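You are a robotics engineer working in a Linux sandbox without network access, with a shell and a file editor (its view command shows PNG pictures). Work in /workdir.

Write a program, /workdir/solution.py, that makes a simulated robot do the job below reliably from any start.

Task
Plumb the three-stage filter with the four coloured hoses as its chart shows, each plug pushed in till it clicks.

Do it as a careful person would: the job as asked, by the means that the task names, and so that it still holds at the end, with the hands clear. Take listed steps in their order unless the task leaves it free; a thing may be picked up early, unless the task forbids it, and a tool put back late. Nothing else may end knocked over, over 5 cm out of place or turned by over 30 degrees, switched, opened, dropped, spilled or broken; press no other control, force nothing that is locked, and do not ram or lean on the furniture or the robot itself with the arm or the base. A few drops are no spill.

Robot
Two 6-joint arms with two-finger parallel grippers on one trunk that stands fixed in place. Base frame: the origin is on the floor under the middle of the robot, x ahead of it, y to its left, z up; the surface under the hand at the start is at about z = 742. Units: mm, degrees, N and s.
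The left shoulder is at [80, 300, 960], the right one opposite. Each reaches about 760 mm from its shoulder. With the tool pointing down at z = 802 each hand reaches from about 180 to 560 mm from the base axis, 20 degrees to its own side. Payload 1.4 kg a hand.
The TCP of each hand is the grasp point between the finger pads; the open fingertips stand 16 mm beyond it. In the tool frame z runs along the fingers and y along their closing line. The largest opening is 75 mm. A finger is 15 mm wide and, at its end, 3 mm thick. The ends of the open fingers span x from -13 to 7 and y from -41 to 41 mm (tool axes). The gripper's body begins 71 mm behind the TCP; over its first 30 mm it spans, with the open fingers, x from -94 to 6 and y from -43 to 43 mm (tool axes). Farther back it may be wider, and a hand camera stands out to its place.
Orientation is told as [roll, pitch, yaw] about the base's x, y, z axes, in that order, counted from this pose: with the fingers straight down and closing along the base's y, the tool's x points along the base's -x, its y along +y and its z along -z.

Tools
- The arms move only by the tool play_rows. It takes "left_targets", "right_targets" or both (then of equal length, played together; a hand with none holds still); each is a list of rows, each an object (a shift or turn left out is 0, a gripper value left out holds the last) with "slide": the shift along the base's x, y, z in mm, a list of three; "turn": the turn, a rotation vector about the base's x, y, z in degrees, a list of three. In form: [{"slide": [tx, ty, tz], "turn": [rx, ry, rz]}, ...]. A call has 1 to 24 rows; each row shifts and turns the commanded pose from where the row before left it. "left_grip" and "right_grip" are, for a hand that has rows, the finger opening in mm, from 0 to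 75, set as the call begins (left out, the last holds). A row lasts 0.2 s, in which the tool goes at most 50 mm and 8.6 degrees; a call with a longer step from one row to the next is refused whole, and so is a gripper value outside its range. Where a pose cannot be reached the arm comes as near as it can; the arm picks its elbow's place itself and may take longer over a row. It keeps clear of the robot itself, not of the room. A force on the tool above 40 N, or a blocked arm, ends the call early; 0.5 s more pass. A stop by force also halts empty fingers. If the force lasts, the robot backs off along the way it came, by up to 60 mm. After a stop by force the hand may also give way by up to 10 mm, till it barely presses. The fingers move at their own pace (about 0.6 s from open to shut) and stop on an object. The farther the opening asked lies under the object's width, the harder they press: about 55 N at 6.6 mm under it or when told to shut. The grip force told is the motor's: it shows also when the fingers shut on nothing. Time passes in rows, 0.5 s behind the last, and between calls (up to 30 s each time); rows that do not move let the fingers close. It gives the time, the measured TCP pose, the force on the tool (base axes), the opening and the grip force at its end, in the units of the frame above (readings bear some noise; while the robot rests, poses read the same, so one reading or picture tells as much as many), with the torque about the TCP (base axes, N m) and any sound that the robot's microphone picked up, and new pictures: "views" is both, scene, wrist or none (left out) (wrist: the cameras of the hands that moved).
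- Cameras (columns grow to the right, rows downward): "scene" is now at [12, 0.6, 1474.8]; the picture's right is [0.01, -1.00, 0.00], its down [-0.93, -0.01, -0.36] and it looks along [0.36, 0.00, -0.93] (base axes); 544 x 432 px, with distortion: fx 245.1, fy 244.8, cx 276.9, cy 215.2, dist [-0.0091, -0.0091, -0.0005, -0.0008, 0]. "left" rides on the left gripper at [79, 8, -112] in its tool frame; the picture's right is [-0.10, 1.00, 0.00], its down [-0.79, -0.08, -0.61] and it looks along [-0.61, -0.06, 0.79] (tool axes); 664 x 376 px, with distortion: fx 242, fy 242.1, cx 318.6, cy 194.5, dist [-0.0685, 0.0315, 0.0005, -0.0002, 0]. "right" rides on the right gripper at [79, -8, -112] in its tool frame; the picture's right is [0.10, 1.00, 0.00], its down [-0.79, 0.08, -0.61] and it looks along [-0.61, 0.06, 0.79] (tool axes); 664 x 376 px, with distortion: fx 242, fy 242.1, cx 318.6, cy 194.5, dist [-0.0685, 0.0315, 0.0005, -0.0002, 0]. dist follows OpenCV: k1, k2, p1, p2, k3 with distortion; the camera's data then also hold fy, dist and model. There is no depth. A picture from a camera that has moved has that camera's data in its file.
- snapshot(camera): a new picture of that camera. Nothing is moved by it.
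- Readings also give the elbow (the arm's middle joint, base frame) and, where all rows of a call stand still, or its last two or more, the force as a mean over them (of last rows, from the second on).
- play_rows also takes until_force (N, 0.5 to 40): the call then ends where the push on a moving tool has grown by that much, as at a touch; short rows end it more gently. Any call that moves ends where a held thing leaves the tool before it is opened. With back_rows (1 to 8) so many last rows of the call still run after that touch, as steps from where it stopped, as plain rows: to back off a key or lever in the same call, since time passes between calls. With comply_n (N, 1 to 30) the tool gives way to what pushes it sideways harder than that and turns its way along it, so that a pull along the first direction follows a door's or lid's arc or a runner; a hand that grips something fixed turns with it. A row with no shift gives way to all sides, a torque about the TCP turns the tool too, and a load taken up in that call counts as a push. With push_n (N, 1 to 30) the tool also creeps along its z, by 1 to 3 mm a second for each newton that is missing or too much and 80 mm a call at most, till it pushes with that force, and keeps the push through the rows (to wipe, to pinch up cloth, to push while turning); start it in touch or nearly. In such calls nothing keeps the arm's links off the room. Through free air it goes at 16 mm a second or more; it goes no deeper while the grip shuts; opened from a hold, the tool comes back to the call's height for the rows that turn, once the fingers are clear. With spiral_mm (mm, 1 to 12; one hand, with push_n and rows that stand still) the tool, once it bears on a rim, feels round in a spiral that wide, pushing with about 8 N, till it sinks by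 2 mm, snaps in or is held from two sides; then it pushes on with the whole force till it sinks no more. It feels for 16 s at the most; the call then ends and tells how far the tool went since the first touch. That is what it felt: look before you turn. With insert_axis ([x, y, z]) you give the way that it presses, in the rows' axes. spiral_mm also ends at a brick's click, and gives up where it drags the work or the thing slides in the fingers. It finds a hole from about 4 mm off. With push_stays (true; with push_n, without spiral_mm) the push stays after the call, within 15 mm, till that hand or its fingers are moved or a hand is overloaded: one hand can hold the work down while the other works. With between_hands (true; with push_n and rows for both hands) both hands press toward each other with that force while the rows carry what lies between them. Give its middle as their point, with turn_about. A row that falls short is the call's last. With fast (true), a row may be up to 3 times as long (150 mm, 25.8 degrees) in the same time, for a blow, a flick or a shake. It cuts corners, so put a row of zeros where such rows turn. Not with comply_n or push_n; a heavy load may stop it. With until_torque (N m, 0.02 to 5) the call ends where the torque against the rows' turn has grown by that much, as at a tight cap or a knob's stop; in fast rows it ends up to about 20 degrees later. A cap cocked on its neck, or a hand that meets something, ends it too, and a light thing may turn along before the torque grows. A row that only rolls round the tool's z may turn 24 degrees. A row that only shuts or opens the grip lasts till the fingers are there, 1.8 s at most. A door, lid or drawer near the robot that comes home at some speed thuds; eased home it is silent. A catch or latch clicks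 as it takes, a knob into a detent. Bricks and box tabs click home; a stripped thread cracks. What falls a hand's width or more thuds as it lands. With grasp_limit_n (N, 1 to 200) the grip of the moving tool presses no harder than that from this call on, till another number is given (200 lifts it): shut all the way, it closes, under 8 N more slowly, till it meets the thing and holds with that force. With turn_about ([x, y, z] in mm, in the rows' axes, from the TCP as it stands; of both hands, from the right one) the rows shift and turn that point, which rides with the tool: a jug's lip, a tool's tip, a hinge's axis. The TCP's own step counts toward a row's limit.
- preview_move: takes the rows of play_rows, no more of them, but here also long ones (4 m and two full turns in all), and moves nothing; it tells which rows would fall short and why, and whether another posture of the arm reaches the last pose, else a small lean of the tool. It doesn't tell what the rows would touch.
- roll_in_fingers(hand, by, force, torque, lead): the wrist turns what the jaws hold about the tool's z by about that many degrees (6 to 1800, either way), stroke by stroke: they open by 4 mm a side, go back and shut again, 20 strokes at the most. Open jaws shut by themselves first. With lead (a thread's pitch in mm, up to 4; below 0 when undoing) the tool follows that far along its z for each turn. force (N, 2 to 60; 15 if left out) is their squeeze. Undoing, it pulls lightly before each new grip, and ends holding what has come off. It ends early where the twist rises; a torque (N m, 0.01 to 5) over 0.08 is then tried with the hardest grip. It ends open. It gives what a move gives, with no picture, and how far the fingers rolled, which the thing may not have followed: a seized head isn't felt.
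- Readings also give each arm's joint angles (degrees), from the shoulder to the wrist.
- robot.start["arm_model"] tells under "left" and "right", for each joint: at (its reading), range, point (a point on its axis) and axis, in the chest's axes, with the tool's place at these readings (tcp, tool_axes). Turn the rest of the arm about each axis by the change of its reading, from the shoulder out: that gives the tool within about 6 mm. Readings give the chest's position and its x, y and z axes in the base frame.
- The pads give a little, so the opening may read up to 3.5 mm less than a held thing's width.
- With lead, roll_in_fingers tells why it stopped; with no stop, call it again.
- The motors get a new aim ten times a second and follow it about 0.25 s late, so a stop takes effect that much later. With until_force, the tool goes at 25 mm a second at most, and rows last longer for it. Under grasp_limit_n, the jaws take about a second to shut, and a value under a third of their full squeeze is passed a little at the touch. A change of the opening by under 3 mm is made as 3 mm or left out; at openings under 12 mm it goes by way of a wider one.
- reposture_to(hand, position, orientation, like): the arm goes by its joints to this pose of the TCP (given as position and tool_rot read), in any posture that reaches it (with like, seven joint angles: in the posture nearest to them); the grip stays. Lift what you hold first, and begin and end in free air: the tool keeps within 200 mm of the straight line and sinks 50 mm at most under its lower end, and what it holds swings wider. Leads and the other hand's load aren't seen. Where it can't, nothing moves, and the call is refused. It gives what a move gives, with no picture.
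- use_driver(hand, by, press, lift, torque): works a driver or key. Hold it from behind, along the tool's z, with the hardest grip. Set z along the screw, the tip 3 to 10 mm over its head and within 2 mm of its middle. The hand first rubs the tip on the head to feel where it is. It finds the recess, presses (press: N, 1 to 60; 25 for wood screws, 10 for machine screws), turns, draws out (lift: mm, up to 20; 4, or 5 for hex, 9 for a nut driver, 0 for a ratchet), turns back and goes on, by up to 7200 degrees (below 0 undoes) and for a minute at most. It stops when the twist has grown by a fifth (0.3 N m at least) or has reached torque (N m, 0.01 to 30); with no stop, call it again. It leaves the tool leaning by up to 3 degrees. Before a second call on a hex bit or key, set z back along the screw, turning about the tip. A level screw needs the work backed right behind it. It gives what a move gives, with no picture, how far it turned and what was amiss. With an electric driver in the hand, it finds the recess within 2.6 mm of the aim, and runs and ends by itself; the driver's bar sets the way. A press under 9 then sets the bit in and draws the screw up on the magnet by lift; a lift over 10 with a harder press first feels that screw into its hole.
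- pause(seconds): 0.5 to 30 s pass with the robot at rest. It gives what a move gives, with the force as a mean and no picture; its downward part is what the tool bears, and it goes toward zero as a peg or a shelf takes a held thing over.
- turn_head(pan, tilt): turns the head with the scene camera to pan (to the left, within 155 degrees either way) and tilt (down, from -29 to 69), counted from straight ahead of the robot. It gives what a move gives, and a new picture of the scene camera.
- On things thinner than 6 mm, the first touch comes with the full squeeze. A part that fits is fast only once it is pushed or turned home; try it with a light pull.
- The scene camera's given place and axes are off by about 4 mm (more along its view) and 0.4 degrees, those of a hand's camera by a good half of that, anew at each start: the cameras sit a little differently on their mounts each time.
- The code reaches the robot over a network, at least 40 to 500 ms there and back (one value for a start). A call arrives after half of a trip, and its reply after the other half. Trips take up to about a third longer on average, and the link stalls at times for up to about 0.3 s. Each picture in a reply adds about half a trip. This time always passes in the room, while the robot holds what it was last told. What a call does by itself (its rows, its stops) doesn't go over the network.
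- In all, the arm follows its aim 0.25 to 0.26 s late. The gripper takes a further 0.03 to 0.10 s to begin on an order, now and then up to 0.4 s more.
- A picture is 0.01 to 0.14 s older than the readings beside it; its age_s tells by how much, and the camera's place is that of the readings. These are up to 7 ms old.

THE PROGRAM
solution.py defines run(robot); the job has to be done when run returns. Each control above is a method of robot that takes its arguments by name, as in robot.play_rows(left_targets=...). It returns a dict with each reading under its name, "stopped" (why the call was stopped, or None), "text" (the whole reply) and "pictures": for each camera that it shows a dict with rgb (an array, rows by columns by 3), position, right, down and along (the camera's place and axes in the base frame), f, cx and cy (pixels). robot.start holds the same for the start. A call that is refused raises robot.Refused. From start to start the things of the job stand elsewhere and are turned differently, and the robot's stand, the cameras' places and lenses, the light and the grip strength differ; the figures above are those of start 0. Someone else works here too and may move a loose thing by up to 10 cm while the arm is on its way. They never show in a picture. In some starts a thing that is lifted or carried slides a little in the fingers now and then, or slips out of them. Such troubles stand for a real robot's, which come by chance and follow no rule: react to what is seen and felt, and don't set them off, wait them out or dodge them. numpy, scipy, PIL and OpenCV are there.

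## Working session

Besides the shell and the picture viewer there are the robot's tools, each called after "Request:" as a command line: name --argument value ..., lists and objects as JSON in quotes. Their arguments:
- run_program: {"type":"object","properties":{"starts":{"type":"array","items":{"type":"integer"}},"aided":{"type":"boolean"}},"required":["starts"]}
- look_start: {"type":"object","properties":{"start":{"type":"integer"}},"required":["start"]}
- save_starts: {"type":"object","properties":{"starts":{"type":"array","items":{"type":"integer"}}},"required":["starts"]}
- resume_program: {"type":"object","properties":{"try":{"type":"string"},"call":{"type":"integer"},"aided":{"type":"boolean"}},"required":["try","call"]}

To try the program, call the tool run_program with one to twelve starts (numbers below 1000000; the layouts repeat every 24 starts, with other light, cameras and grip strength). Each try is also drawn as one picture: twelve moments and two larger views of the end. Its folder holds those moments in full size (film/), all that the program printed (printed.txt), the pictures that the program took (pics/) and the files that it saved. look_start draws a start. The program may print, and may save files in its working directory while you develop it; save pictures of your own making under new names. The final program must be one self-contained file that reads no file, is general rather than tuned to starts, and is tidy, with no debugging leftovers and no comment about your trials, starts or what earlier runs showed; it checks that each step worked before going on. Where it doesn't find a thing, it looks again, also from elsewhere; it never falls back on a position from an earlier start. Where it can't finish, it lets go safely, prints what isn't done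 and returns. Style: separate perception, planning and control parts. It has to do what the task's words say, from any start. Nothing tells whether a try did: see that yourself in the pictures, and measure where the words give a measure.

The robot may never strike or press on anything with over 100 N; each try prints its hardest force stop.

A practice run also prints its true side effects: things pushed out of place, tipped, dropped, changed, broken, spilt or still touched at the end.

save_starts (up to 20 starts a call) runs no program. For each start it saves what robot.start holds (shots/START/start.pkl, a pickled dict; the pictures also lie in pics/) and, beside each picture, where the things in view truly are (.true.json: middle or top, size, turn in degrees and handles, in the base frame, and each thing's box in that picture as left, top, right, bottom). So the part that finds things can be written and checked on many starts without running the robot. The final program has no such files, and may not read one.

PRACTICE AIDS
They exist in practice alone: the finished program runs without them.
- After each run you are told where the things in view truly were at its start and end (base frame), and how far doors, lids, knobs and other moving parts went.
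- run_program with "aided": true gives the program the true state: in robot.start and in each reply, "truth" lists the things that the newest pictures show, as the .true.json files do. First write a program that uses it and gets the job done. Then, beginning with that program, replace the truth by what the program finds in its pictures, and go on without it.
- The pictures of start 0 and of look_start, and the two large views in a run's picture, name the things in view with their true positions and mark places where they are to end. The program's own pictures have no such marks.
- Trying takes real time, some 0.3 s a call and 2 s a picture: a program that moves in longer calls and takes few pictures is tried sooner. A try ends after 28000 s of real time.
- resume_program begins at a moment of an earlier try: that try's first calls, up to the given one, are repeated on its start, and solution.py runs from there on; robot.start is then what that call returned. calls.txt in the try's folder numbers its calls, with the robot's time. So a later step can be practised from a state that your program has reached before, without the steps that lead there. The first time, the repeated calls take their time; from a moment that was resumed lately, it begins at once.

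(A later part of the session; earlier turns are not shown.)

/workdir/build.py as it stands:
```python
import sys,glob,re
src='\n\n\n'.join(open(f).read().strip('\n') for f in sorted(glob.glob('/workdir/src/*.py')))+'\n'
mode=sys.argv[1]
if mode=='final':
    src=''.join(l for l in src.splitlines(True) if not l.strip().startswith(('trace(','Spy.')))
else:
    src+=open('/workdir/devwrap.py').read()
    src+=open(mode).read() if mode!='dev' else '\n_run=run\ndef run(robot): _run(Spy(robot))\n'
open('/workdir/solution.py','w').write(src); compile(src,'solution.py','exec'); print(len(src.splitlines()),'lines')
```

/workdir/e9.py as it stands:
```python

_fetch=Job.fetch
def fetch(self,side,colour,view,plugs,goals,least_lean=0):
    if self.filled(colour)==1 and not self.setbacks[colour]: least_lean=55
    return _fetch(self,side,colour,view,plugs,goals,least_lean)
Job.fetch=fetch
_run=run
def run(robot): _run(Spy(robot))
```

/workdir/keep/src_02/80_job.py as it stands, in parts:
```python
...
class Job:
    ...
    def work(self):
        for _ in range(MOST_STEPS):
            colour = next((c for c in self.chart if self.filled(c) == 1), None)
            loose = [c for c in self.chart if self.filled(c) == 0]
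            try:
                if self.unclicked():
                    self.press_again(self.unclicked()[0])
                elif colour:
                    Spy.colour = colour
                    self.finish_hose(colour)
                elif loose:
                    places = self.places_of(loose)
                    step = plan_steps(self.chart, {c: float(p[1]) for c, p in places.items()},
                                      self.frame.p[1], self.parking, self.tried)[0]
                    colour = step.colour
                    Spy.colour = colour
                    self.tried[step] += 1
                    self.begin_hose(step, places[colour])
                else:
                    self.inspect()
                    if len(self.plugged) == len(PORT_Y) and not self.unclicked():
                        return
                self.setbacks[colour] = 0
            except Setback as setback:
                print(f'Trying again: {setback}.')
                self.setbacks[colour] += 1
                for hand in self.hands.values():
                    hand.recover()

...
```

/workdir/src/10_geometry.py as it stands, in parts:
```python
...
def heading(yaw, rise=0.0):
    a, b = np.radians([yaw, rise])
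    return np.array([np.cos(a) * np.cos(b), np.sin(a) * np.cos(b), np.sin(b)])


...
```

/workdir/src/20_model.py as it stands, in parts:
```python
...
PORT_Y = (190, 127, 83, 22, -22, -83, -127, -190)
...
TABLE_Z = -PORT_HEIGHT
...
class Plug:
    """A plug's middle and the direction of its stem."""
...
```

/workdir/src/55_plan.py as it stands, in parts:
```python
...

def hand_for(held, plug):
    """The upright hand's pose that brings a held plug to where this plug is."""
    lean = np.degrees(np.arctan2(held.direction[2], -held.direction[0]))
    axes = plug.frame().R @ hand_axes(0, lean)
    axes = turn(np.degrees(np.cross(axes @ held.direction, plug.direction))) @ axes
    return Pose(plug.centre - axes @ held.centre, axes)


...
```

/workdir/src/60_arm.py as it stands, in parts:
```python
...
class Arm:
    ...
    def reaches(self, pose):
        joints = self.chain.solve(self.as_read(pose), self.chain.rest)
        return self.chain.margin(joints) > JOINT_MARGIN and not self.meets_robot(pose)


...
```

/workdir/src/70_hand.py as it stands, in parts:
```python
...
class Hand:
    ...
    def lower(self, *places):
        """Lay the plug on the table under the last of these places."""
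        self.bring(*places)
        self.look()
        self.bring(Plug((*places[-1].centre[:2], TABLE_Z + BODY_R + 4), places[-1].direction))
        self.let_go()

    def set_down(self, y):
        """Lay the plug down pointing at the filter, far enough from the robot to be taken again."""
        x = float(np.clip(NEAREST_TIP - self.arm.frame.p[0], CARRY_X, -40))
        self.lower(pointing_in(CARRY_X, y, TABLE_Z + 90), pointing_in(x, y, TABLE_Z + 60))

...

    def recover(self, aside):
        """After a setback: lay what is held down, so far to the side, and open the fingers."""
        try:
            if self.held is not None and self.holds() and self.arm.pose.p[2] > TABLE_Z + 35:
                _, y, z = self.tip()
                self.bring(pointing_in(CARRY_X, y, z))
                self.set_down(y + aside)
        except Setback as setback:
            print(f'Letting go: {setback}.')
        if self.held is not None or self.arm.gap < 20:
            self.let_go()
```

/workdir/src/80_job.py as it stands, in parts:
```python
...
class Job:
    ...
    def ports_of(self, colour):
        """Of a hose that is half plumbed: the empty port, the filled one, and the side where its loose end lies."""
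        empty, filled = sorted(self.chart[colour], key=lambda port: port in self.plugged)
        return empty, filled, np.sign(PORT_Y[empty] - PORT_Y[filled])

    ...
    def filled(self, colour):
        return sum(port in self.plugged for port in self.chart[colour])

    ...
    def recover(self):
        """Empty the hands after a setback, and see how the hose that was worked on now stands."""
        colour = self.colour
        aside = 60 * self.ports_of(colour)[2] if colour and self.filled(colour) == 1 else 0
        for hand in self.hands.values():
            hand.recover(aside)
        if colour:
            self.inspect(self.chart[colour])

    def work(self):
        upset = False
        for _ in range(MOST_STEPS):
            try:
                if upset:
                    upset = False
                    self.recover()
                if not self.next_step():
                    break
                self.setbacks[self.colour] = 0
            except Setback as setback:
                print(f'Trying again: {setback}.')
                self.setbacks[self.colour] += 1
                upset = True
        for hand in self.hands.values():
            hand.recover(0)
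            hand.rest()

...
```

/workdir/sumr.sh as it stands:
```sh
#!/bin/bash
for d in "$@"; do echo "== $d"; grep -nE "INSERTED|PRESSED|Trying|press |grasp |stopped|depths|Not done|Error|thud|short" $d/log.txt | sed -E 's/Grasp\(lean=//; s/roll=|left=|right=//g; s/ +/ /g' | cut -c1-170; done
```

Request:
run_program --starts '[2410,2417,2406]'

```text
start 2410: the program ran to its end; ended at 958 s after 496 calls; force stops 0; side effects: none; picture: runs/028_start2410/film.png
truly, at the start (base frame, mm): red hose middle [267.0, -44.0, 746.0]; red hose plug middle [368.0, -30.0, 749.0], turned 81.0 degrees; red hose plug middle [356.0, -89.0, 749.0], turned 81.0 degrees; yellow hose middle [289.0, 161.0, 746.0]; yellow hose plug middle [379.0, 207.0, 749.0], turned 99.0 degrees; yellow hose plug middle [389.0, 148.0, 749.0], turned 99.0 degrees; green hose middle [262.0, -186.0, 746.0]; green hose plug middle [356.0, -149.0, 749.0], turned 94.0 degrees; green hose plug middle [361.0, -208.0, 749.0], turned 94.0 degrees; blue hose middle [267.0, 36.0, 746.0]; blue hose plug middle [362.0, 69.0, 749.0], turned 91.0 degrees; blue hose plug middle [366.0, 9.0, 749.0], turned 91.0 degrees; scaled disc middle [365.0, -375.0, 750.0], turned -90.0 degrees; spray guard middle [425.0, -505.0, 872.0], turned -90.0 degrees; black disc middle [425.0, -505.0, 868.0], turned -90.0 degrees; short divider middle [615.0, 513.0, 771.0], turned 0.0 degrees
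truly, at the end (base frame, mm): red hose middle [370.0, 167.0, 860.0]; red hose plug middle [466.0, 200.0, 870.0], turned 90.0 degrees; red hose plug middle [466.0, 137.0, 869.0], turned 90.0 degrees; yellow hose middle [371.0, 60.0, 859.0]; yellow hose plug middle [466.0, 93.0, 870.0], turned 90.0 degrees; yellow hose plug middle [466.0, 32.0, 869.0], turned 90.0 degrees; green hose middle [370.0, -44.0, 860.0]; green hose plug middle [466.0, -12.0, 870.0], turned 91.0 degrees; green hose plug middle [466.0, -73.0, 869.0], turned 90.0 degrees; blue hose middle [370.0, -147.0, 859.0]; blue hose plug middle [466.0, -117.0, 869.0], turned 90.0 degrees; blue hose plug middle [466.0, -180.0, 870.0], turned 90.0 degrees; knurled nut middle [425.0, -505.0, 890.0], turned -90.0 degrees; spray guard middle [425.0, -505.0, 872.0], turned -90.0 degrees; black disc middle [425.0, -505.0, 868.0], turned -90.0 degrees; scrap tray middle [335.0, -650.0, 756.0], turned -90.0 degrees
Trying again: the plug is held too flat to be aimed.
Trying again: the plug is held too flat to be aimed.
Trying again: the plug is held too flat to be aimed.
Trying again: the plug is held too flat to be aimed.

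start 2417: the program ran to its end; ended at 702 s after 443 calls; force stops 1, the hardest at 40 N; side effects: none; picture: runs/028_start2417/film.png
truly, at the start (base frame, mm): red hose middle [301.0, 72.0, 746.0]; red hose plug middle [402.0, 77.0, 749.0], turned 76.0 degrees; red hose plug middle [387.0, 19.0, 749.0], turned 76.0 degrees; yellow hose middle [294.0, 264.0, 746.0]; yellow hose plug middle [379.0, 318.0, 749.0], turned 105.0 degrees; yellow hose plug middle [395.0, 260.0, 749.0], turned 105.0 degrees; green hose middle [310.0, -57.0, 746.0]; green hose plug middle [409.0, -37.0, 749.0], turned 84.0 degrees; green hose plug middle [403.0, -97.0, 749.0], turned 84.0 degrees; blue hose middle [289.0, 166.0, 746.0]; blue hose plug middle [382.0, 205.0, 749.0], turned 95.0 degrees; blue hose plug middle [388.0, 145.0, 749.0], turned 95.0 degrees; knurled nut middle [425.0, -405.0, 890.0], turned -90.0 degrees; spray guard middle [425.0, -405.0, 872.0], turned -90.0 degrees; black disc middle [425.0, -405.0, 868.0], turned -90.0 degrees; scaled disc middle [365.0, -275.0, 750.0], turned -90.0 degrees
truly, at the end (base frame, mm): red hose middle [371.0, 268.0, 859.0]; red hose plug middle [466.0, 300.0, 870.0], turned 90.0 degrees; red hose plug middle [466.0, 237.0, 869.0], turned 90.0 degrees; yellow hose middle [371.0, 162.0, 859.0]; yellow hose plug middle [466.0, 193.0, 870.0], turned 90.0 degrees; yellow hose plug middle [466.0, 132.0, 869.0], turned 90.0 degrees; green hose middle [370.0, 56.0, 860.0]; green hose plug middle [466.0, 88.0, 870.0], turned 91.0 degrees; green hose plug middle [466.0, 27.0, 869.0], turned 90.0 degrees; blue hose middle [371.0, -47.0, 859.0]; blue hose plug middle [466.0, -17.0, 869.0], turned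 90.0 degrees; blue hose plug middle [466.0, -80.0, 870.0], turned 90.0 degrees; knurled nut middle [425.0, -405.0, 890.0], turned -90.0 degrees; spray guard middle [425.0, -405.0, 872.0], turned -90.0 degrees; black disc middle [425.0, -405.0, 868.0], turned -90.0 degrees; scrap tray middle [335.0, -550.0, 756.0], turned -90.0 degrees
Trying again: the plug is held too flat to be aimed.
Trying again: the plug is held too flat to be aimed.
Trying again: the plug is no longer where it was seen.
Trying again: the plug is no longer where it was seen.

start 2406: the program ran to its end; ended at 1435 s after 750 calls; force stops 0; side effects: none; picture: runs/028_start2406/film.png
truly, at the start (base frame, mm): red hose middle [265.0, -3.0, 746.0]; red hose plug middle [366.0, 4.0, 749.0], turned 76.0 degrees; red hose plug middle [352.0, -55.0, 749.0], turned 77.0 degrees; yellow hose middle [254.0, 181.0, 747.0]; yellow hose plug middle [340.0, 228.0, 751.0], turned -45.0 degrees; yellow hose plug middle [317.0, 255.0, 751.0], turned -57.0 degrees; green hose middle [312.0, -156.0, 746.0]; green hose plug middle [409.0, -127.0, 749.0], turned 89.0 degrees; green hose plug middle [409.0, -187.0, 749.0], turned 89.0 degrees; blue hose middle [310.0, 107.0, 746.0]; blue hose plug middle [407.0, 103.0, 749.0], turned 71.0 degrees; blue hose plug middle [400.0, 66.0, 749.0], turned 81.0 degrees; scaled disc middle [365.0, -375.0, 750.0], turned -90.0 degrees; knurled nut middle [425.0, -505.0, 890.0], turned -90.0 degrees; spray guard middle [425.0, -505.0, 872.0], turned -90.0 degrees; black disc middle [425.0, -505.0, 868.0], turned -90.0 degrees
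truly, at the end (base frame, mm): red hose middle [370.0, 167.0, 859.0]; red hose plug middle [466.0, 200.0, 870.0], turned 90.0 degrees; red hose plug middle [466.0, 137.0, 869.0], turned 90.0 degrees; yellow hose middle [370.0, 61.0, 868.0]; yellow hose plug middle [466.0, 32.0, 869.0], turned -90.0 degrees; yellow hose plug middle [466.0, 93.0, 870.0], turned -89.0 degrees; green hose middle [370.0, -44.0, 860.0]; green hose plug middle [466.0, -12.0, 870.0], turned 90.0 degrees; green hose plug middle [466.0, -73.0, 869.0], turned 90.0 degrees; blue hose middle [370.0, -148.0, 860.0]; blue hose plug middle [466.0, -117.0, 870.0], turned 90.0 degrees; blue hose plug middle [466.0, -180.0, 870.0], turned 90.0 degrees; knurled nut middle [425.0, -505.0, 890.0], turned -90.0 degrees; spray guard middle [425.0, -505.0, 872.0], turned -90.0 degrees; black disc middle [425.0, -505.0, 868.0], turned -90.0 degrees; scrap tray middle [335.0, -650.0, 756.0], turned -90.0 degrees
Trying again: the plug is held too flat to be aimed.
Trying again: the plug is held too flat to be aimed.
Trying again: the second green plug lies where it cannot be grasped.
Trying again: the second green plug lies where it cannot be grasped.
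Trying again: the second green plug lies where it cannot be grasped.
Trying again: the plug is held too flat to be aimed.
Trying again: the second green plug lies where it cannot be grasped.
Trying again: the second green plug lies where it cannot be grasped.
Trying again: the second green plug lies where it cannot be grasped.
Trying again: the plug is held too flat to be aimed.
Trying again: the plug is held too flat to be aimed.
Trying again: the second yellow plug lies where it cannot be grasped.
Trying again: the second yellow plug lies where it cannot be grasped.
Trying again: the plug is held too flat to be aimed.
Trying again: the plug is held too flat to be aimed.
Trying again: the plug is held too flat to be aimed.
```

```bash
cd /workdir; for s in 2406 2417 2410; do echo == $s; grep -nE "grasp |Trying|survey|INSERTED|thud|study" runs/028_start$s/log.txt | sed -E 's/Grasp\(lean=//; s/roll=|left=|right=//g; s/ +/ /g; s/ sc [0-9.]+//g' | cut -c1-110 | awk -v s=$s '(s==2406)|| /Trying|rise -[12][0-9]|thud/' | grep -v "grasp 0.0" | head -${N:-62}; done
```

```text
== 2406
4: study [480.1 9.5 869.5] {'red': (0, 1), 'yellow': (2, 3), 'green': (4, 5), 'blue': (6, 7)} [365, -245]
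16: survey [357.5 -55.5 751.5] yaw -13.1 rise 1.8 [371.1 2.2 751. ] yaw -13.2 rise 1.6
63: survey [ 415.2 -188. 750.1] yaw -0.0 rise 0.7 [ 415.4 -128.2 750. ] yaw 0.0 rise 0.5
103: survey [403. 64.8 752.2] yaw -9.2 rise 3.4 [410.1 102.3 752. ] yaw -20.2 rise 3.2
105: grasp 0.54 right [ -69.3 93.3 -117.5] yaw -20.6 rise 3.2 35, -10, 19.0, 16.0)
160: INSERTED 6 True
164: survey [ 406. -225.1 756.1] yaw -40.9 rise -30.1
166: grasp 16.06 right [ -75.9 -234. -113.4] yaw -41.3 rise -30.1 55, -10, 19.0, 16.0)
184:Trying again: the plug is held too flat to be aimed.
202: survey [ 434.3 -222. 754.1] yaw -27.4 rise -22.2
204: grasp 4.91 right [ -47.6 -231.2 -115.4] yaw -27.8 rise -22.2 35, -30, 19.0, 10.0)
264: INSERTED 7 True
278: survey [383.7 -6.4 750.3] yaw -4.6 rise 1.3 [373.3 -79.1 750.5] yaw -12.7 rise 2.2
280: grasp 2.12 right [-107.5 -87.8 -119. ] yaw -13.1 rise 2.2 35, 10, 16.0, 19.0)
334: INSERTED 5 True
338: survey [393. 43.3 755.2] yaw 46.8 rise -30.1
340: grasp 16.44 right [ -86.8 34.4 -114.3] yaw 46.4 rise -30.1 55, 10, 16.0, 19.0)
364:Trying again: the plug is held too flat to be aimed.
382: survey [439.5 24.9 754.7] yaw 19.1 rise -27.4
384:Trying again: the second green plug lies where it cannot be grasped.
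396: survey [439.6 24.8 754.6] yaw 19.2 rise -27.2
398:Trying again: the second green plug lies where it cannot be grasped.
410: survey [439.4 24.9 754.7] yaw 19.0 rise -27.3
412:Trying again: the second green plug lies where it cannot be grasped.
456: survey [382.6 -19.5 750.3] yaw -1.9 rise 1.2 [387. -72.2 750.4] yaw 3.9 rise 1.5
458: grasp 1.43 left [ -93.8 -81.1 -119.1] yaw 3.5 rise 1.5 35, 10, 16.0, 19.0)
515: INSERTED 5 True
519: survey [405.7 33.6 754.6] yaw 36.3 rise -27.7
521: grasp 15.99 left [ -74.2 24.6 -114.9] yaw 35.9 rise -27.7 55, 10, 16.0, 19.0)
539:Trying again: the plug is held too flat to be aimed.
558: survey [439.9 24.5 754.6] yaw 18.3 rise -27.2
560:Trying again: the second green plug lies where it cannot be grasped.
572: survey [440.1 24.6 754.4] yaw 19.0 rise -26.5
574:Trying again: the second green plug lies where it cannot be grasped.
586: survey [439.9 24.5 754.6] yaw 18.9 rise -27.1
588:Trying again: the second green plug lies where it cannot be grasped.
633: survey [386.1 -75.2 750.3] yaw 2.8 rise 1.3 [383.7 -21.8 750.4] yaw -3.4 rise 1.8
635: grasp 1.81 right [ -94.7 -84.1 -119.2] yaw 2.4 rise 1.3 35, 10, 16.0, 19.0)
687: INSERTED 5 True
691: survey [398.1 39. 755. ] yaw 40.0 rise -29.3
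693: grasp 16.01 right [ -81.8 30.1 -114.5] yaw 39.6 rise -29.3 55, 0, 19.0, 19.0)
711:Trying again: the plug is held too flat to be aimed.
729: survey [385.6 57.4 752.6] yaw 53.3 rise -21.0
731: grasp 1.11 left [ -94.1 48.6 -116.9] yaw 52.8 rise -21.0 28, 0, 19.0, 19.0)
784: INSERTED 4 True
797: survey [321.1 253.7 753.2] yaw 34.2 rise 7.9 [344.2 227.1 752.3] yaw 46.1 rise 5.9
853: INSERTED 3 True
857: survey [412.9 132.2 754.7] yaw 39.5 rise -25.0
859: grasp 16.49 left [ -66.3 123.2 -114.8] yaw 39.1 rise -25.0 55, 10, 16.0, 19.0)
877:Trying again: the plug is held too flat to be aimed.
895: survey [452.6 112.2 753.1] yaw 18.0 rise -17.7
897:Trying again: the second yellow plug lies where it cannot be grasped.
908: survey [452.5 112.3 753.2] yaw 17.5 rise -18.0
910:Trying again: the second yellow plug lies where it cannot be grasped.
921: survey [452.8 112.1 753. ] yaw 18.1 rise -17.0
923: grasp 29.45 left [ -26.6 102.8 -116.5] yaw 17.7 rise -17.0 55, 30, 10.0, 19.0)
947:Trying again: the plug is held too flat to be aimed.
988: survey [369.6 98.5 754.3] yaw 7.4 rise 8.4 [382. 32.5 753.9] yaw 6.4 rise 7.8
990: grasp 0.59 right [ -97.9 23.6 -115.6] yaw 5.9 rise 7.8 35, 10, 16.0, 19.0)
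1044: INSERTED 3 True
1048: survey [405.6 136.6 755.2] yaw 38.3 rise -27.1
1050: grasp 16.49 right [ -73.5 127.6 -114.3] yaw 37.8 rise -27.1 55, 10, 16.0, 19.0)
== 2417
172: survey [ 398.4 -128. 753.7] yaw -42.3 rise -23.0
174: grasp 16.46 left [ -67.6 -235.6 -115.8] yaw -41.5 rise -23.0 55, -10, 19.0, 16.0)
198:Trying again: the plug is held too flat to be aimed.
217: survey [ 370.1 -154.1 753.8] yaw -54.7 rise -23.2
219: grasp 0.54 right [ -95.5 -262.1 -115.7] yaw -54.0 rise -23.2 35, -10, 19.0, 16.0)
341: survey [394.2 137.3 754.8] yaw 40.4 rise -28.5
343: grasp 16.65 left [ -75.2 29.6 -114.7] yaw 41.2 rise -28.5 55, 10, 16.0, 19.0)
367:Trying again: the plug is held too flat to be aimed.
385: survey [378.1 156.8 752.7] yaw 50.8 rise -20.8
387: grasp 0.71 left [ -91.4 48.9 -116.8] yaw 51.5 rise -20.8 35, 10, 16.0, 19.0)
533: survey [391.3 245. 754.3] yaw 45.9 rise -23.5
535: grasp 15.4 left [ -79.4 137.2 -115.2] yaw 46.6 rise -23.5 55, 0, 19.0, 19.0)
547:Trying again: the plug is no longer where it was seen.
558: survey [391.6 245.2 754.4] yaw 45.6 rise -23.7
560: grasp 2.3 left [ -79.1 137.5 -115.1] yaw 46.3 rise -23.7 35, 10, 16.0, 19.0)
710: survey [395.1 345.9 754.3] yaw 43.1 rise -26.4
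712: grasp 16.3 left [ -76.9 238.2 -115.2] yaw 43.8 rise -26.4 55, 10, 16.0, 19.0)
719:Trying again: the plug is no longer where it was seen.
730: survey [394.6 345.9 754.2] yaw 43.5 rise -26.1
732: grasp 0.79 left [ -77.4 238.2 -115.3] yaw 44.2 rise -26.1 35, 10, 16.0, 19.0)
== 2410
206: survey [ 412.4 -225.6 754.4] yaw -40.2 rise -24.5
208: grasp 16.69 right [ -67.2 -232. -115.1] yaw -40.3 rise -24.5 55, -20, 19.0, 13.0)
226:Trying again: the plug is held too flat to be aimed.
244: survey [ 442.7 -214.8 752.7] yaw -23.5 rise -17.1
246: grasp 7.19 right [ -36.9 -221.2 -116.8] yaw -23.6 rise -17.1 42, -30, 19.0, 10.0)
403:Trying again: the plug is held too flat to be aimed.
421: survey [386. 55.3 753.3] yaw 50.8 rise -22.8
423: grasp 0.13 left [ -93.2 49. -116.2] yaw 50.7 rise -22.8 35, 0, 19.0, 19.0)
562: survey [408.4 138.1 754.7] yaw 41.9 rise -23.4
564: grasp 15.98 left [ -70.7 131.7 -114.8] yaw 41.8 rise -23.4 55, 0, 19.0, 19.0)
586:Trying again: the plug is held too flat to be aimed.
604: survey [392.1 159.6 754.4] yaw 51.0 rise -20.5
606: grasp 1.0 left [ -87. 153.3 -115.1] yaw 50.9 rise -20.5 35, 0, 19.0, 19.0)
757: survey [409.3 243.4 753.9] yaw 41.1 rise -24.7
759: grasp 16.12 left [ -69.6 237. -115.6] yaw 41.1 rise -24.7 55, 10, 16.0, 19.0)
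776:Trying again: the plug is held too flat to be aimed.
794: survey [387.5 268.7 754.1] yaw 49.8 rise -25.0
796: grasp 0.68 left [ -91.4 262.3 -115.4] yaw 49.7 rise -25.0 35, 10, 16.0, 19.0)
```

```bash
cd /workdir && python - <<'E'
def sub(f,a,b):
    s=open(f).read(); assert s.count(a)==1,(f,a,s.count(a)); open(f,'w').write(s.replace(a,b))
sub('src/55_plan.py',"""def hand_for(held, plug):
""","""def trailing_plug(port, free):
    \"\"\"How the loose end of a hose that hangs from this port lies at ease on its free side.\"\"\"
    return Plug((-92, PORT_Y[port] + 135 * free, TABLE_Z + 12), heading(50 * free, -20))


def hand_for(held, plug):
""")
sub('src/70_hand.py','''    def recover(self, aside):
        """After a setback: lay what is held down, so far to the side, and open the fingers."""
''','''    def recover(self, place=None):
        """After a setback: lay what is held down, at this place if there is one, and open the fingers."""
''')
sub('src/70_hand.py',"""                self.set_down(y + aside)
""","""                if place is not None and self.arm.reaches(hand_for(self.held, place)):
                    self.lower(Plug(place.centre + 45 * Z, place.direction))
                else:
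                    self.set_down(y if place is None else place.centre[1])
""")
sub('src/80_job.py',"""        aside = 60 * self.ports_of(colour)[2] if colour and self.filled(colour) == 1 else 0
        for hand in self.hands.values():
            hand.recover(aside)
""","""        place = trailing_plug(*self.ports_of(colour)[1:]) if colour and self.filled(colour) == 1 else None
        for hand in self.hands.values():
            hand.recover(place)
""")
sub('src/80_job.py',"hand.recover(0)","hand.recover()")
E
grep -n "recover(" src/*.py; python build.py e9.py
```

```text
src/70_hand.py:286:    def recover(self, place=None):
src/80_job.py:300:    def recover(self):
src/80_job.py:305:            hand.recover(place)
src/80_job.py:315:                    self.recover()
src/80_job.py:324:            hand.recover()
1938 lines
```

Request:
run_program --starts '[2406,2410,2414]'

```text
start 2406: the program ran to its end; ended at 818 s after 435 calls; force stops 0; side effects: none; picture: runs/029_start2406/film.png
truly, at the start (base frame, mm): red hose middle [265.0, -3.0, 746.0]; red hose plug middle [366.0, 4.0, 749.0], turned 76.0 degrees; red hose plug middle [352.0, -55.0, 749.0], turned 77.0 degrees; yellow hose middle [254.0, 181.0, 747.0]; yellow hose plug middle [340.0, 228.0, 751.0], turned -45.0 degrees; yellow hose plug middle [317.0, 255.0, 751.0], turned -57.0 degrees; green hose middle [312.0, -156.0, 746.0]; green hose plug middle [409.0, -127.0, 749.0], turned 89.0 degrees; green hose plug middle [409.0, -187.0, 749.0], turned 89.0 degrees; blue hose middle [310.0, 107.0, 746.0]; blue hose plug middle [407.0, 103.0, 749.0], turned 71.0 degrees; blue hose plug middle [400.0, 66.0, 749.0], turned 81.0 degrees; scaled disc middle [365.0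, -375.0, 750.0], turned -90.0 degrees; knurled nut middle [425.0, -505.0, 890.0], turned -90.0 degrees; spray guard middle [425.0, -505.0, 872.0], turned -90.0 degrees; black disc middle [425.0, -505.0, 868.0], turned -90.0 degrees
truly, at the end (base frame, mm): red hose middle [370.0, 168.0, 859.0]; red hose plug middle [465.0, 200.0, 870.0], turned 89.0 degrees; red hose plug middle [466.0, 137.0, 869.0], turned 90.0 degrees; yellow hose middle [370.0, 62.0, 867.0]; yellow hose plug middle [466.0, 32.0, 869.0], turned -90.0 degrees; yellow hose plug middle [466.0, 93.0, 870.0], turned -89.0 degrees; green hose middle [370.0, -44.0, 859.0]; green hose plug middle [466.0, -12.0, 870.0], turned 90.0 degrees; green hose plug middle [466.0, -73.0, 869.0], turned 90.0 degrees; blue hose middle [370.0, -149.0, 859.0]; blue hose plug middle [466.0, -117.0, 869.0], turned 90.0 degrees; blue hose plug middle [466.0, -180.0, 870.0], turned 91.0 degrees; knurled nut middle [425.0, -505.0, 890.0], turned -90.0 degrees; spray guard middle [425.0, -505.0, 872.0], turned -90.0 degrees; black disc middle [425.0, -505.0, 868.0], turned -90.0 degrees; scrap tray middle [335.0, -650.0, 756.0], turned -90.0 degrees
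Trying again: the plug is held too flat to be aimed.
Trying again: the plug is held too flat to be aimed.
Trying again: the plug is held too flat to be aimed.
Trying again: the plug is held too flat to be aimed.

start 2410: the program ran to its end; ended at 1015 s after 517 calls; force stops 1, the hardest at 40 N; side effects: none; picture: runs/029_start2410/film.png
truly, at the start (base frame, mm): red hose middle [267.0, -44.0, 746.0]; red hose plug middle [368.0, -30.0, 749.0], turned 81.0 degrees; red hose plug middle [356.0, -89.0, 749.0], turned 81.0 degrees; yellow hose middle [289.0, 161.0, 746.0]; yellow hose plug middle [379.0, 207.0, 749.0], turned 99.0 degrees; yellow hose plug middle [389.0, 148.0, 749.0], turned 99.0 degrees; green hose middle [262.0, -186.0, 746.0]; green hose plug middle [356.0, -149.0, 749.0], turned 94.0 degrees; green hose plug middle [361.0, -208.0, 749.0], turned 94.0 degrees; blue hose middle [267.0, 36.0, 746.0]; blue hose plug middle [362.0, 69.0, 749.0], turned 91.0 degrees; blue hose plug middle [366.0, 9.0, 749.0], turned 91.0 degrees; scaled disc middle [365.0, -375.0, 750.0], turned -90.0 degrees; spray guard middle [425.0, -505.0, 872.0], turned -90.0 degrees; black disc middle [425.0, -505.0, 868.0], turned -90.0 degrees; short divider middle [615.0, 513.0, 771.0], turned 0.0 degrees
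truly, at the end (base frame, mm): red hose middle [370.0, 167.0, 858.0]; red hose plug middle [466.0, 200.0, 869.0], turned 90.0 degrees; red hose plug middle [466.0, 137.0, 869.0], turned 90.0 degrees; yellow hose middle [370.0, 61.0, 860.0]; yellow hose plug middle [466.0, 93.0, 870.0], turned 91.0 degrees; yellow hose plug middle [466.0, 32.0, 869.0], turned 90.0 degrees; green hose middle [371.0, -43.0, 857.0]; green hose plug middle [466.0, -12.0, 869.0], turned 90.0 degrees; green hose plug middle [466.0, -73.0, 869.0], turned 90.0 degrees; blue hose middle [370.0, -148.0, 860.0]; blue hose plug middle [466.0, -117.0, 869.0], turned 90.0 degrees; blue hose plug middle [466.0, -180.0, 870.0], turned 90.0 degrees; knurled nut middle [425.0, -505.0, 890.0], turned -90.0 degrees; spray guard middle [425.0, -505.0, 872.0], turned -90.0 degrees; black disc middle [425.0, -505.0, 868.0], turned -90.0 degrees; scrap tray middle [335.0, -650.0, 756.0], turned -90.0 degrees
Trying again: the plug is held too flat to be aimed.
Trying again: the plug is held too flat to be aimed.
Trying again: the hand met something.
Trying again: the plug is held too flat to be aimed.
Trying again: the plug is held too flat to be aimed.

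start 2414: the program ran to its end; ended at 719 s after 446 calls; force stops 0; side effects: none; picture: runs/029_start2414/film.png
truly, at the start (base frame, mm): red hose middle [283.0, -50.0, 746.0]; red hose plug middle [371.0, 0.0, 749.0], turned 102.0 degrees; red hose plug middle [384.0, -59.0, 749.0], turned 102.0 degrees; yellow hose middle [304.0, 203.0, 746.0]; yellow hose plug middle [405.0, 201.0, 749.0], turned 71.0 degrees; yellow hose plug middle [386.0, 144.0, 749.0], turned 71.0 degrees; green hose middle [321.0, -158.0, 746.0]; green hose plug middle [418.0, -130.0, 749.0], turned 89.0 degrees; green hose plug middle [417.0, -190.0, 749.0], turned 89.0 degrees; blue hose middle [333.0, 66.0, 746.0]; blue hose plug middle [428.0, 103.0, 749.0], turned 94.0 degrees; blue hose plug middle [432.0, 43.0, 749.0], turned 94.0 degrees; scaled disc middle [365.0, -375.0, 750.0], turned -90.0 degrees; knurled nut middle [425.0, -505.0, 890.0], turned -90.0 degrees; spray guard middle [425.0, -505.0, 872.0], turned -90.0 degrees; black disc middle [425.0, -505.0, 868.0], turned -90.0 degrees
truly, at the end (base frame, mm): red hose middle [370.0, 168.0, 859.0]; red hose plug middle [466.0, 200.0, 870.0], turned 90.0 degrees; red hose plug middle [465.0, 137.0, 869.0], turned 90.0 degrees; yellow hose middle [370.0, 61.0, 859.0]; yellow hose plug middle [466.0, 93.0, 870.0], turned 90.0 degrees; yellow hose plug middle [466.0, 32.0, 869.0], turned 90.0 degrees; green hose middle [370.0, -43.0, 859.0]; green hose plug middle [466.0, -12.0, 870.0], turned 90.0 degrees; green hose plug middle [466.0, -73.0, 869.0], turned 90.0 degrees; blue hose middle [371.0, -148.0, 859.0]; blue hose plug middle [466.0, -117.0, 869.0], turned 90.0 degrees; blue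 hose plug middle [466.0, -180.0, 870.0], turned 90.0 degrees; knurled nut middle [425.0, -505.0, 890.0], turned -90.0 degrees; spray guard middle [425.0, -505.0, 872.0], turned -90.0 degrees; black disc middle [425.0, -505.0, 868.0], turned -90.0 degrees; scrap tray middle [335.0, -650.0, 756.0], turned -90.0 degrees
Trying again: the plug is held too flat to be aimed.
Trying again: the plug is held too flat to be aimed.
Trying again: the plug is held too flat to be aimed.
Trying again: the plug is held too flat to be aimed.
```

```bash
cd /workdir; for s in 2406 2410 2414; do echo == $s; grep -A22 "too flat" runs/029_start$s/log.txt | grep -E "grasp|thud" | sed -E 's/Grasp\(lean=//; s/roll=|left=|right=//g; s/ +/ /g; s/ sc [0-9.]+//g' | cut -c1-110; done; grep -c thud runs/029_*/log.txt; grep -n -B16 -A26 "hand met something" runs/029_start2410/log.txt | grep -v "look True" | cut -c1-215
```

```text
== 2406
 grasp 0.45 right [ -85.6 -254.4 -114.6] yaw -50.1 rise -25.2 35, -10, 19.0, 16.0)
 grasp 1.21 left [ -88.9 47. -115.8] yaw 52.1 rise -24.6 35, 0, 19.0, 19.0)
 grasp 0.94 left [ -85.7 147.8 -115.1] yaw 53.1 rise -22.3 35, 10, 16.0, 19.0)
 grasp 0.36 left [ -86.9 254.8 -115.3] yaw 50.2 rise -25.9 35, 0, 19.0, 19.0)
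== 2410
 grasp 0.2 right [ -81.9 -254.6 -115. ] yaw -48.8 rise -24.9 35, 0, 19.0, 19.0)
 grasp 0.72 left [ -87.9 46.4 -115.7] yaw 50.9 rise -24.5 35, 10, 16.0, 19.0)
 grasp 0.97 left [ -85.9 149.9 -114.3] yaw 50.7 rise -22.8 35, 10, 16.0, 19.0)
 grasp 0.26 left [ -86.2 254.5 -114.6] yaw 47.5 rise -27.1 35, 0, 19.0, 19.0)
== 2414
 grasp 0.4 right [ -86. -261.8 -115.7] yaw -53.2 rise -23.8 35, -10, 19.0, 16.0)
 grasp 1.2 left [ -85.9 46.5 -116.1] yaw 51.6 rise -23.1 35, 10, 16.0, 19.0)
 grasp 1.15 left [ -89. 150.6 -114.2] yaw 53.6 rise -21.4 28, 10, 16.0, 19.0)
 grasp 0.48 left [ -87.4 254.5 -114.6] yaw 48.8 rise -26.7 35, 0, 19.0, 19.0)
runs/029_start2406/log.txt:0
runs/029_start2410/log.txt:0
runs/029_start2414/log.txt:0
489-    survey [381.9 203.2 752.7] yaw 10.8 rise 3.5 sc 1.10 [392.1 144.9 752.5] yaw 10.9 rise 3.2 sc 1.10
490-    room (np.float64(35.0), np.float64(35.0))
491-    grasp 0.0 left [ -87.   138.6 -117. ] yaw 10.8 rise 3.2 sc 1.10 Grasp(lean=35, roll=0, left=19.0, right=19.0)
492-285 561.7 l 4 [377.2, 148.4, 925.7] [1.9, -38.2, 7.9] F [2.5, -0.7, 1.2] gap 38.1 0.1   
493-286 563.7 l 5 [376.9, 146.4, 813.0] [2.2, -37.6, 7.9] F [-0.5, -0.2, 2.4] gap 38.1 0.1   
494-287 565.4 l 4 [377.8, 146.0, 788.9] [2.2, -37.5, 8.1] F [-0.3, -1.0, 1.5] gap 38.1 0.1   
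495-288 None snapshot left  
497-    hover [391.1 143.5 750. ] yaw 10.3 rise -0.6 sc 0.69 [377.8 199.7 751.5] yaw 11.8 rise -2.0 sc 0.68 [391.1 143.5 749.9] yaw 10.4 rise -0.6 sc 0.98
498-    both [394.7 144.  748.2] yaw 10.7 rise 2.5 sc 1.00
499-    off [-2.9  0.4 31.6] 3.11
500-289 569.2 l 9 [381.4, 143.7, 756.8] [2.6, -36.9, 8.2] F [-2.3, -0.5, 4.9] gap 37.7 0.0   
501-    down [ 0.7 -1.9 -0.6] 1.93
502-290 570.4 l 1 [381.5, 144.1, 757.1] [2.3, -36.6, 8.3] F [-0.3, -1.6, 1.8] gap 38.1 0.1   
503-291 571.7 l 1 [381.4, 144.2, 757.1] [2.4, -36.6, 8.3] F [-1.2, 0.1, -0.2] gap 14.6 50.9   
504-292 572.9 l 4 [381.3, 143.8, 757.6] [2.4, -36.6, 8.3] F [-0.2, -0.5, 0.6] gap 14.6 50.8 stopped in row 2 (left hand): the force on the tool passed its limit at 40 N (the readings are from after the stop); the co
505:Trying again: the hand met something.
506-293 574.3 l 1 [381.2, 143.6, 757.6] [2.4, -36.6, 8.2] F [-0.4, 0.7, 0.1] gap 32.6 0.0   
507-294 575.8 l 3 [374.4, 145.4, 794.6] [2.6, -36.2, 8.0] F [1.0, 1.1, -1.0] gap 32.6 0.1   
508-295 578.3 l 7 [410.3, 64.4, 942.3] [2.3, -24.7, -1.0] F [-3.8, 3.7, -2.7] gap 75.1 0.0   
509-296 None snapshot left  
511-    depths {2: [0.0], 3: [0.0]}
512-297 583.0 l 15 [268.3, 521.6, 980.5] [1.8, -24.8, 37.9] F [-1.7, -4.2, -3.7] gap 75.1 0.0   
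513-298 None snapshot scene  
514-    places {'red': [-104.0, 362.0, -249.0, 399.0], 'yellow': [-90.0, 168.0, -246.0, 138.0]}
515-299 586.2 l 8 [300.2, 360.8, 928.0] [1.6, 5.3, -0.6] F [0.8, -0.3, -0.2] gap 75.1 0.1   
516-300 None snapshot left  
517-301 589.0 l 6 [296.1, 187.2, 922.5] [1.8, 6.1, -1.3] F [-4.4, 2.5, -0.7] gap 75.1 0.0   
518-302 None snapshot left  
519-    crossings []
520-    plan 0.45 [('yellow', 'left', None, 1), ('red', 'left', None, 1)]
521-303 591.8 l 4 [333.7, 179.3, 927.1] [1.5, -16.4, -1.3] F [4.2, -2.4, 1.0] gap 75.1 0.1   
522-304 None snapshot left  
524-    survey [382.5 203.3 752.7] yaw 10.0 rise 3.3 sc 1.10 [392.7 143.9 752.3] yaw 10.8 rise 2.8 sc 1.10
525-    room (np.float64(35.0), np.float64(35.0))
526-    grasp 0.09 left [ -86.3  137.5 -117.2] yaw 10.7 rise 2.8 sc 1.10 Grasp(lean=35, roll=0, left=19.0, right=19.0)
527-305 594.7 l 4 [378.8, 143.6, 927.0] [1.9, -37.2, 8.1] F [0.3, -0.2, 2.3] gap 38.1 0.1   
528-306 596.6 l 5 [378.5, 144.4, 814.5] [2.6, -37.4, 8.0] F [-0.9, -0.8, 1.6] gap 38.1 0.0   
529-307 598.4 l 4 [378.6, 144.6, 787.4] [2.9, -36.5, 7.8] F [-0.3, 0.3, 2.0] gap 38.1 0.0   
530-308 None snapshot left  
```

```bash
cd /workdir && python build.py final && python lint.py && cp solution.py keep/final_03.py && rm -rf keep/src_08 && cp -r src keep/src_08 && md5sum solution.py && diff keep/final_02.py solution.py; grep -nE "open\(|trace|Spy|truth|pickle" solution.py
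```

```text
1876 lines
attributes never read set()
undefined set()
long [] triple blank 0 []
5dc7be658d0c45a2a6b18ff337a2f6a7  solution.py
955c955,956
< LEAST_LEAN, BEST_LEAN, FLAT_LEAN = 28, 35, 55   # of the fingers for pushing a plug in, from square to it
---
> LEAST_LEAN, BEST_LEAN, MOST_LEAN = 28, 35, 42   # of the fingers for putting a plug in, from square to it
> FLAT_LEAN = 55                                  # for pressing a plug home, or taking it from close by the filter
957a959,960
> FINGER_ROOT = np.array([(x, y, -44) for x in (-92, -40) for y in (0, 25)], float)
> FILTER_BERTH = 18                               # how far the hand should keep from the filter's front
982a986,990
> def trailing_plug(port, free):
>     """How the loose end of a hose that hangs from this port lies at ease on its free side."""
>     return Plug((-92, PORT_Y[port] + 135 * free, TABLE_Z + 12), heading(50 * free, -20))
> 
> 
1001c1009,1010
<     parts = gripper_parts(opening) + [CAMERA_BOX]
---
>     root = FINGER_ROOT + Y * opening / 2
>     parts = gripper_parts(opening) + [root, root * (1, -1, 1), CAMERA_BOX]
1010,1011c1019,1021
<     at_filter = (hand[:, 0] > -7) & (np.abs(hand[:, 1]) < 240) & (hand[:, 2] < HEAD_TOP + 10)
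<     if at_filter.any() or raised > 7.5:
---
>     facing = (np.abs(hand[:, 1]) < 240) & (hand[:, 2] < HEAD_TOP + 10)
>     berth = -hand[facing, 0].max(initial=-FILTER_BERTH)
>     if berth < 0 or raised > 7.5:
1013a1024
>     cost += ((FILTER_BERTH - berth) / 7) ** 2 + 6 * (grasp.lean > MOST_LEAN)
1028c1039
<     for lean, roll in itertools.product((10, 20, 28, 35, 42, 50), (0, 10, -10, 20, -20, 30, -30)):
---
>     for lean, roll in itertools.product((10, 20, 28, 35, 42, 50, FLAT_LEAN), (0, 10, -10, 20, -20, 30, -30)):
1256a1268
> BESIDE_PORT = 7.5                           # a tip that is seen so far off a port's axis is not in it
1272c1284
<         self.colour = self.held = None
---
>         self.colour = self.held = self.grasp = None
1348a1361,1362
>             if arm.stopped:
>                 raise Setback('the hand met something')
1363c1377,1378
<         self.colour, self.held = colour, Plug(seen.centre * (1, 0, 1), seen.direction * (1, 0, 1))
---
>         self.colour, self.grasp = colour, grasp
>         self.held = Plug(seen.centre * (1, 0, 1), seen.direction * (1, 0, 1))
1442a1458,1459
>         if self.grasp.lean > MOST_LEAN:
>             raise Setback('the plug is held too flat to be aimed')
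1455c1472
<             depth = self.see_held()[0]
---
>             depth = self.depth_in(mouth)
1458c1475
<                 depth = max(self.see_held()[0], self.arm.pose.out(touched.at(TIP))[0])
---
>                 depth = max(self.depth_in(mouth), self.arm.pose.out(touched.at(TIP))[0])
1461c1478
<                 if self.clicked() or self.see_held()[0] > STAYS_IN:
---
>                 if self.clicked() or self.depth_in(mouth) > STAYS_IN:
1467a1485,1489
>     def depth_in(self, mouth):
>         """How deep the held plug is seen to be in the port that opens there."""
>         off = self.see_held() - mouth
>         return off[0] if np.linalg.norm(off[1:]) < BESIDE_PORT else 0.0
> 
1513,1514c1535,1536
<     def recover(self, aside):
<         """After a setback: lay what is held down, so far to the side, and open the fingers."""
---
>     def recover(self, place=None):
>         """After a setback: lay what is held down, at this place if there is one, and open the fingers."""
1519c1541,1544
<                 self.set_down(y + aside)
---
>                 if place is not None and self.arm.reaches(hand_for(self.held, place)):
>                     self.lower(Plug(place.centre + 45 * Z, place.direction))
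>                 else:
>                     self.set_down(y if place is None else place.centre[1])
1813c1838
<         aside = 60 * self.ports_of(colour)[2] if colour and self.filled(colour) == 1 else 0
---
>         place = trailing_plug(*self.ports_of(colour)[1:]) if colour and self.filled(colour) == 1 else None
1815c1840
<             hand.recover(aside)
---
>             hand.recover(place)
1834c1859
<             hand.recover(0)
---
>             hand.recover()
```

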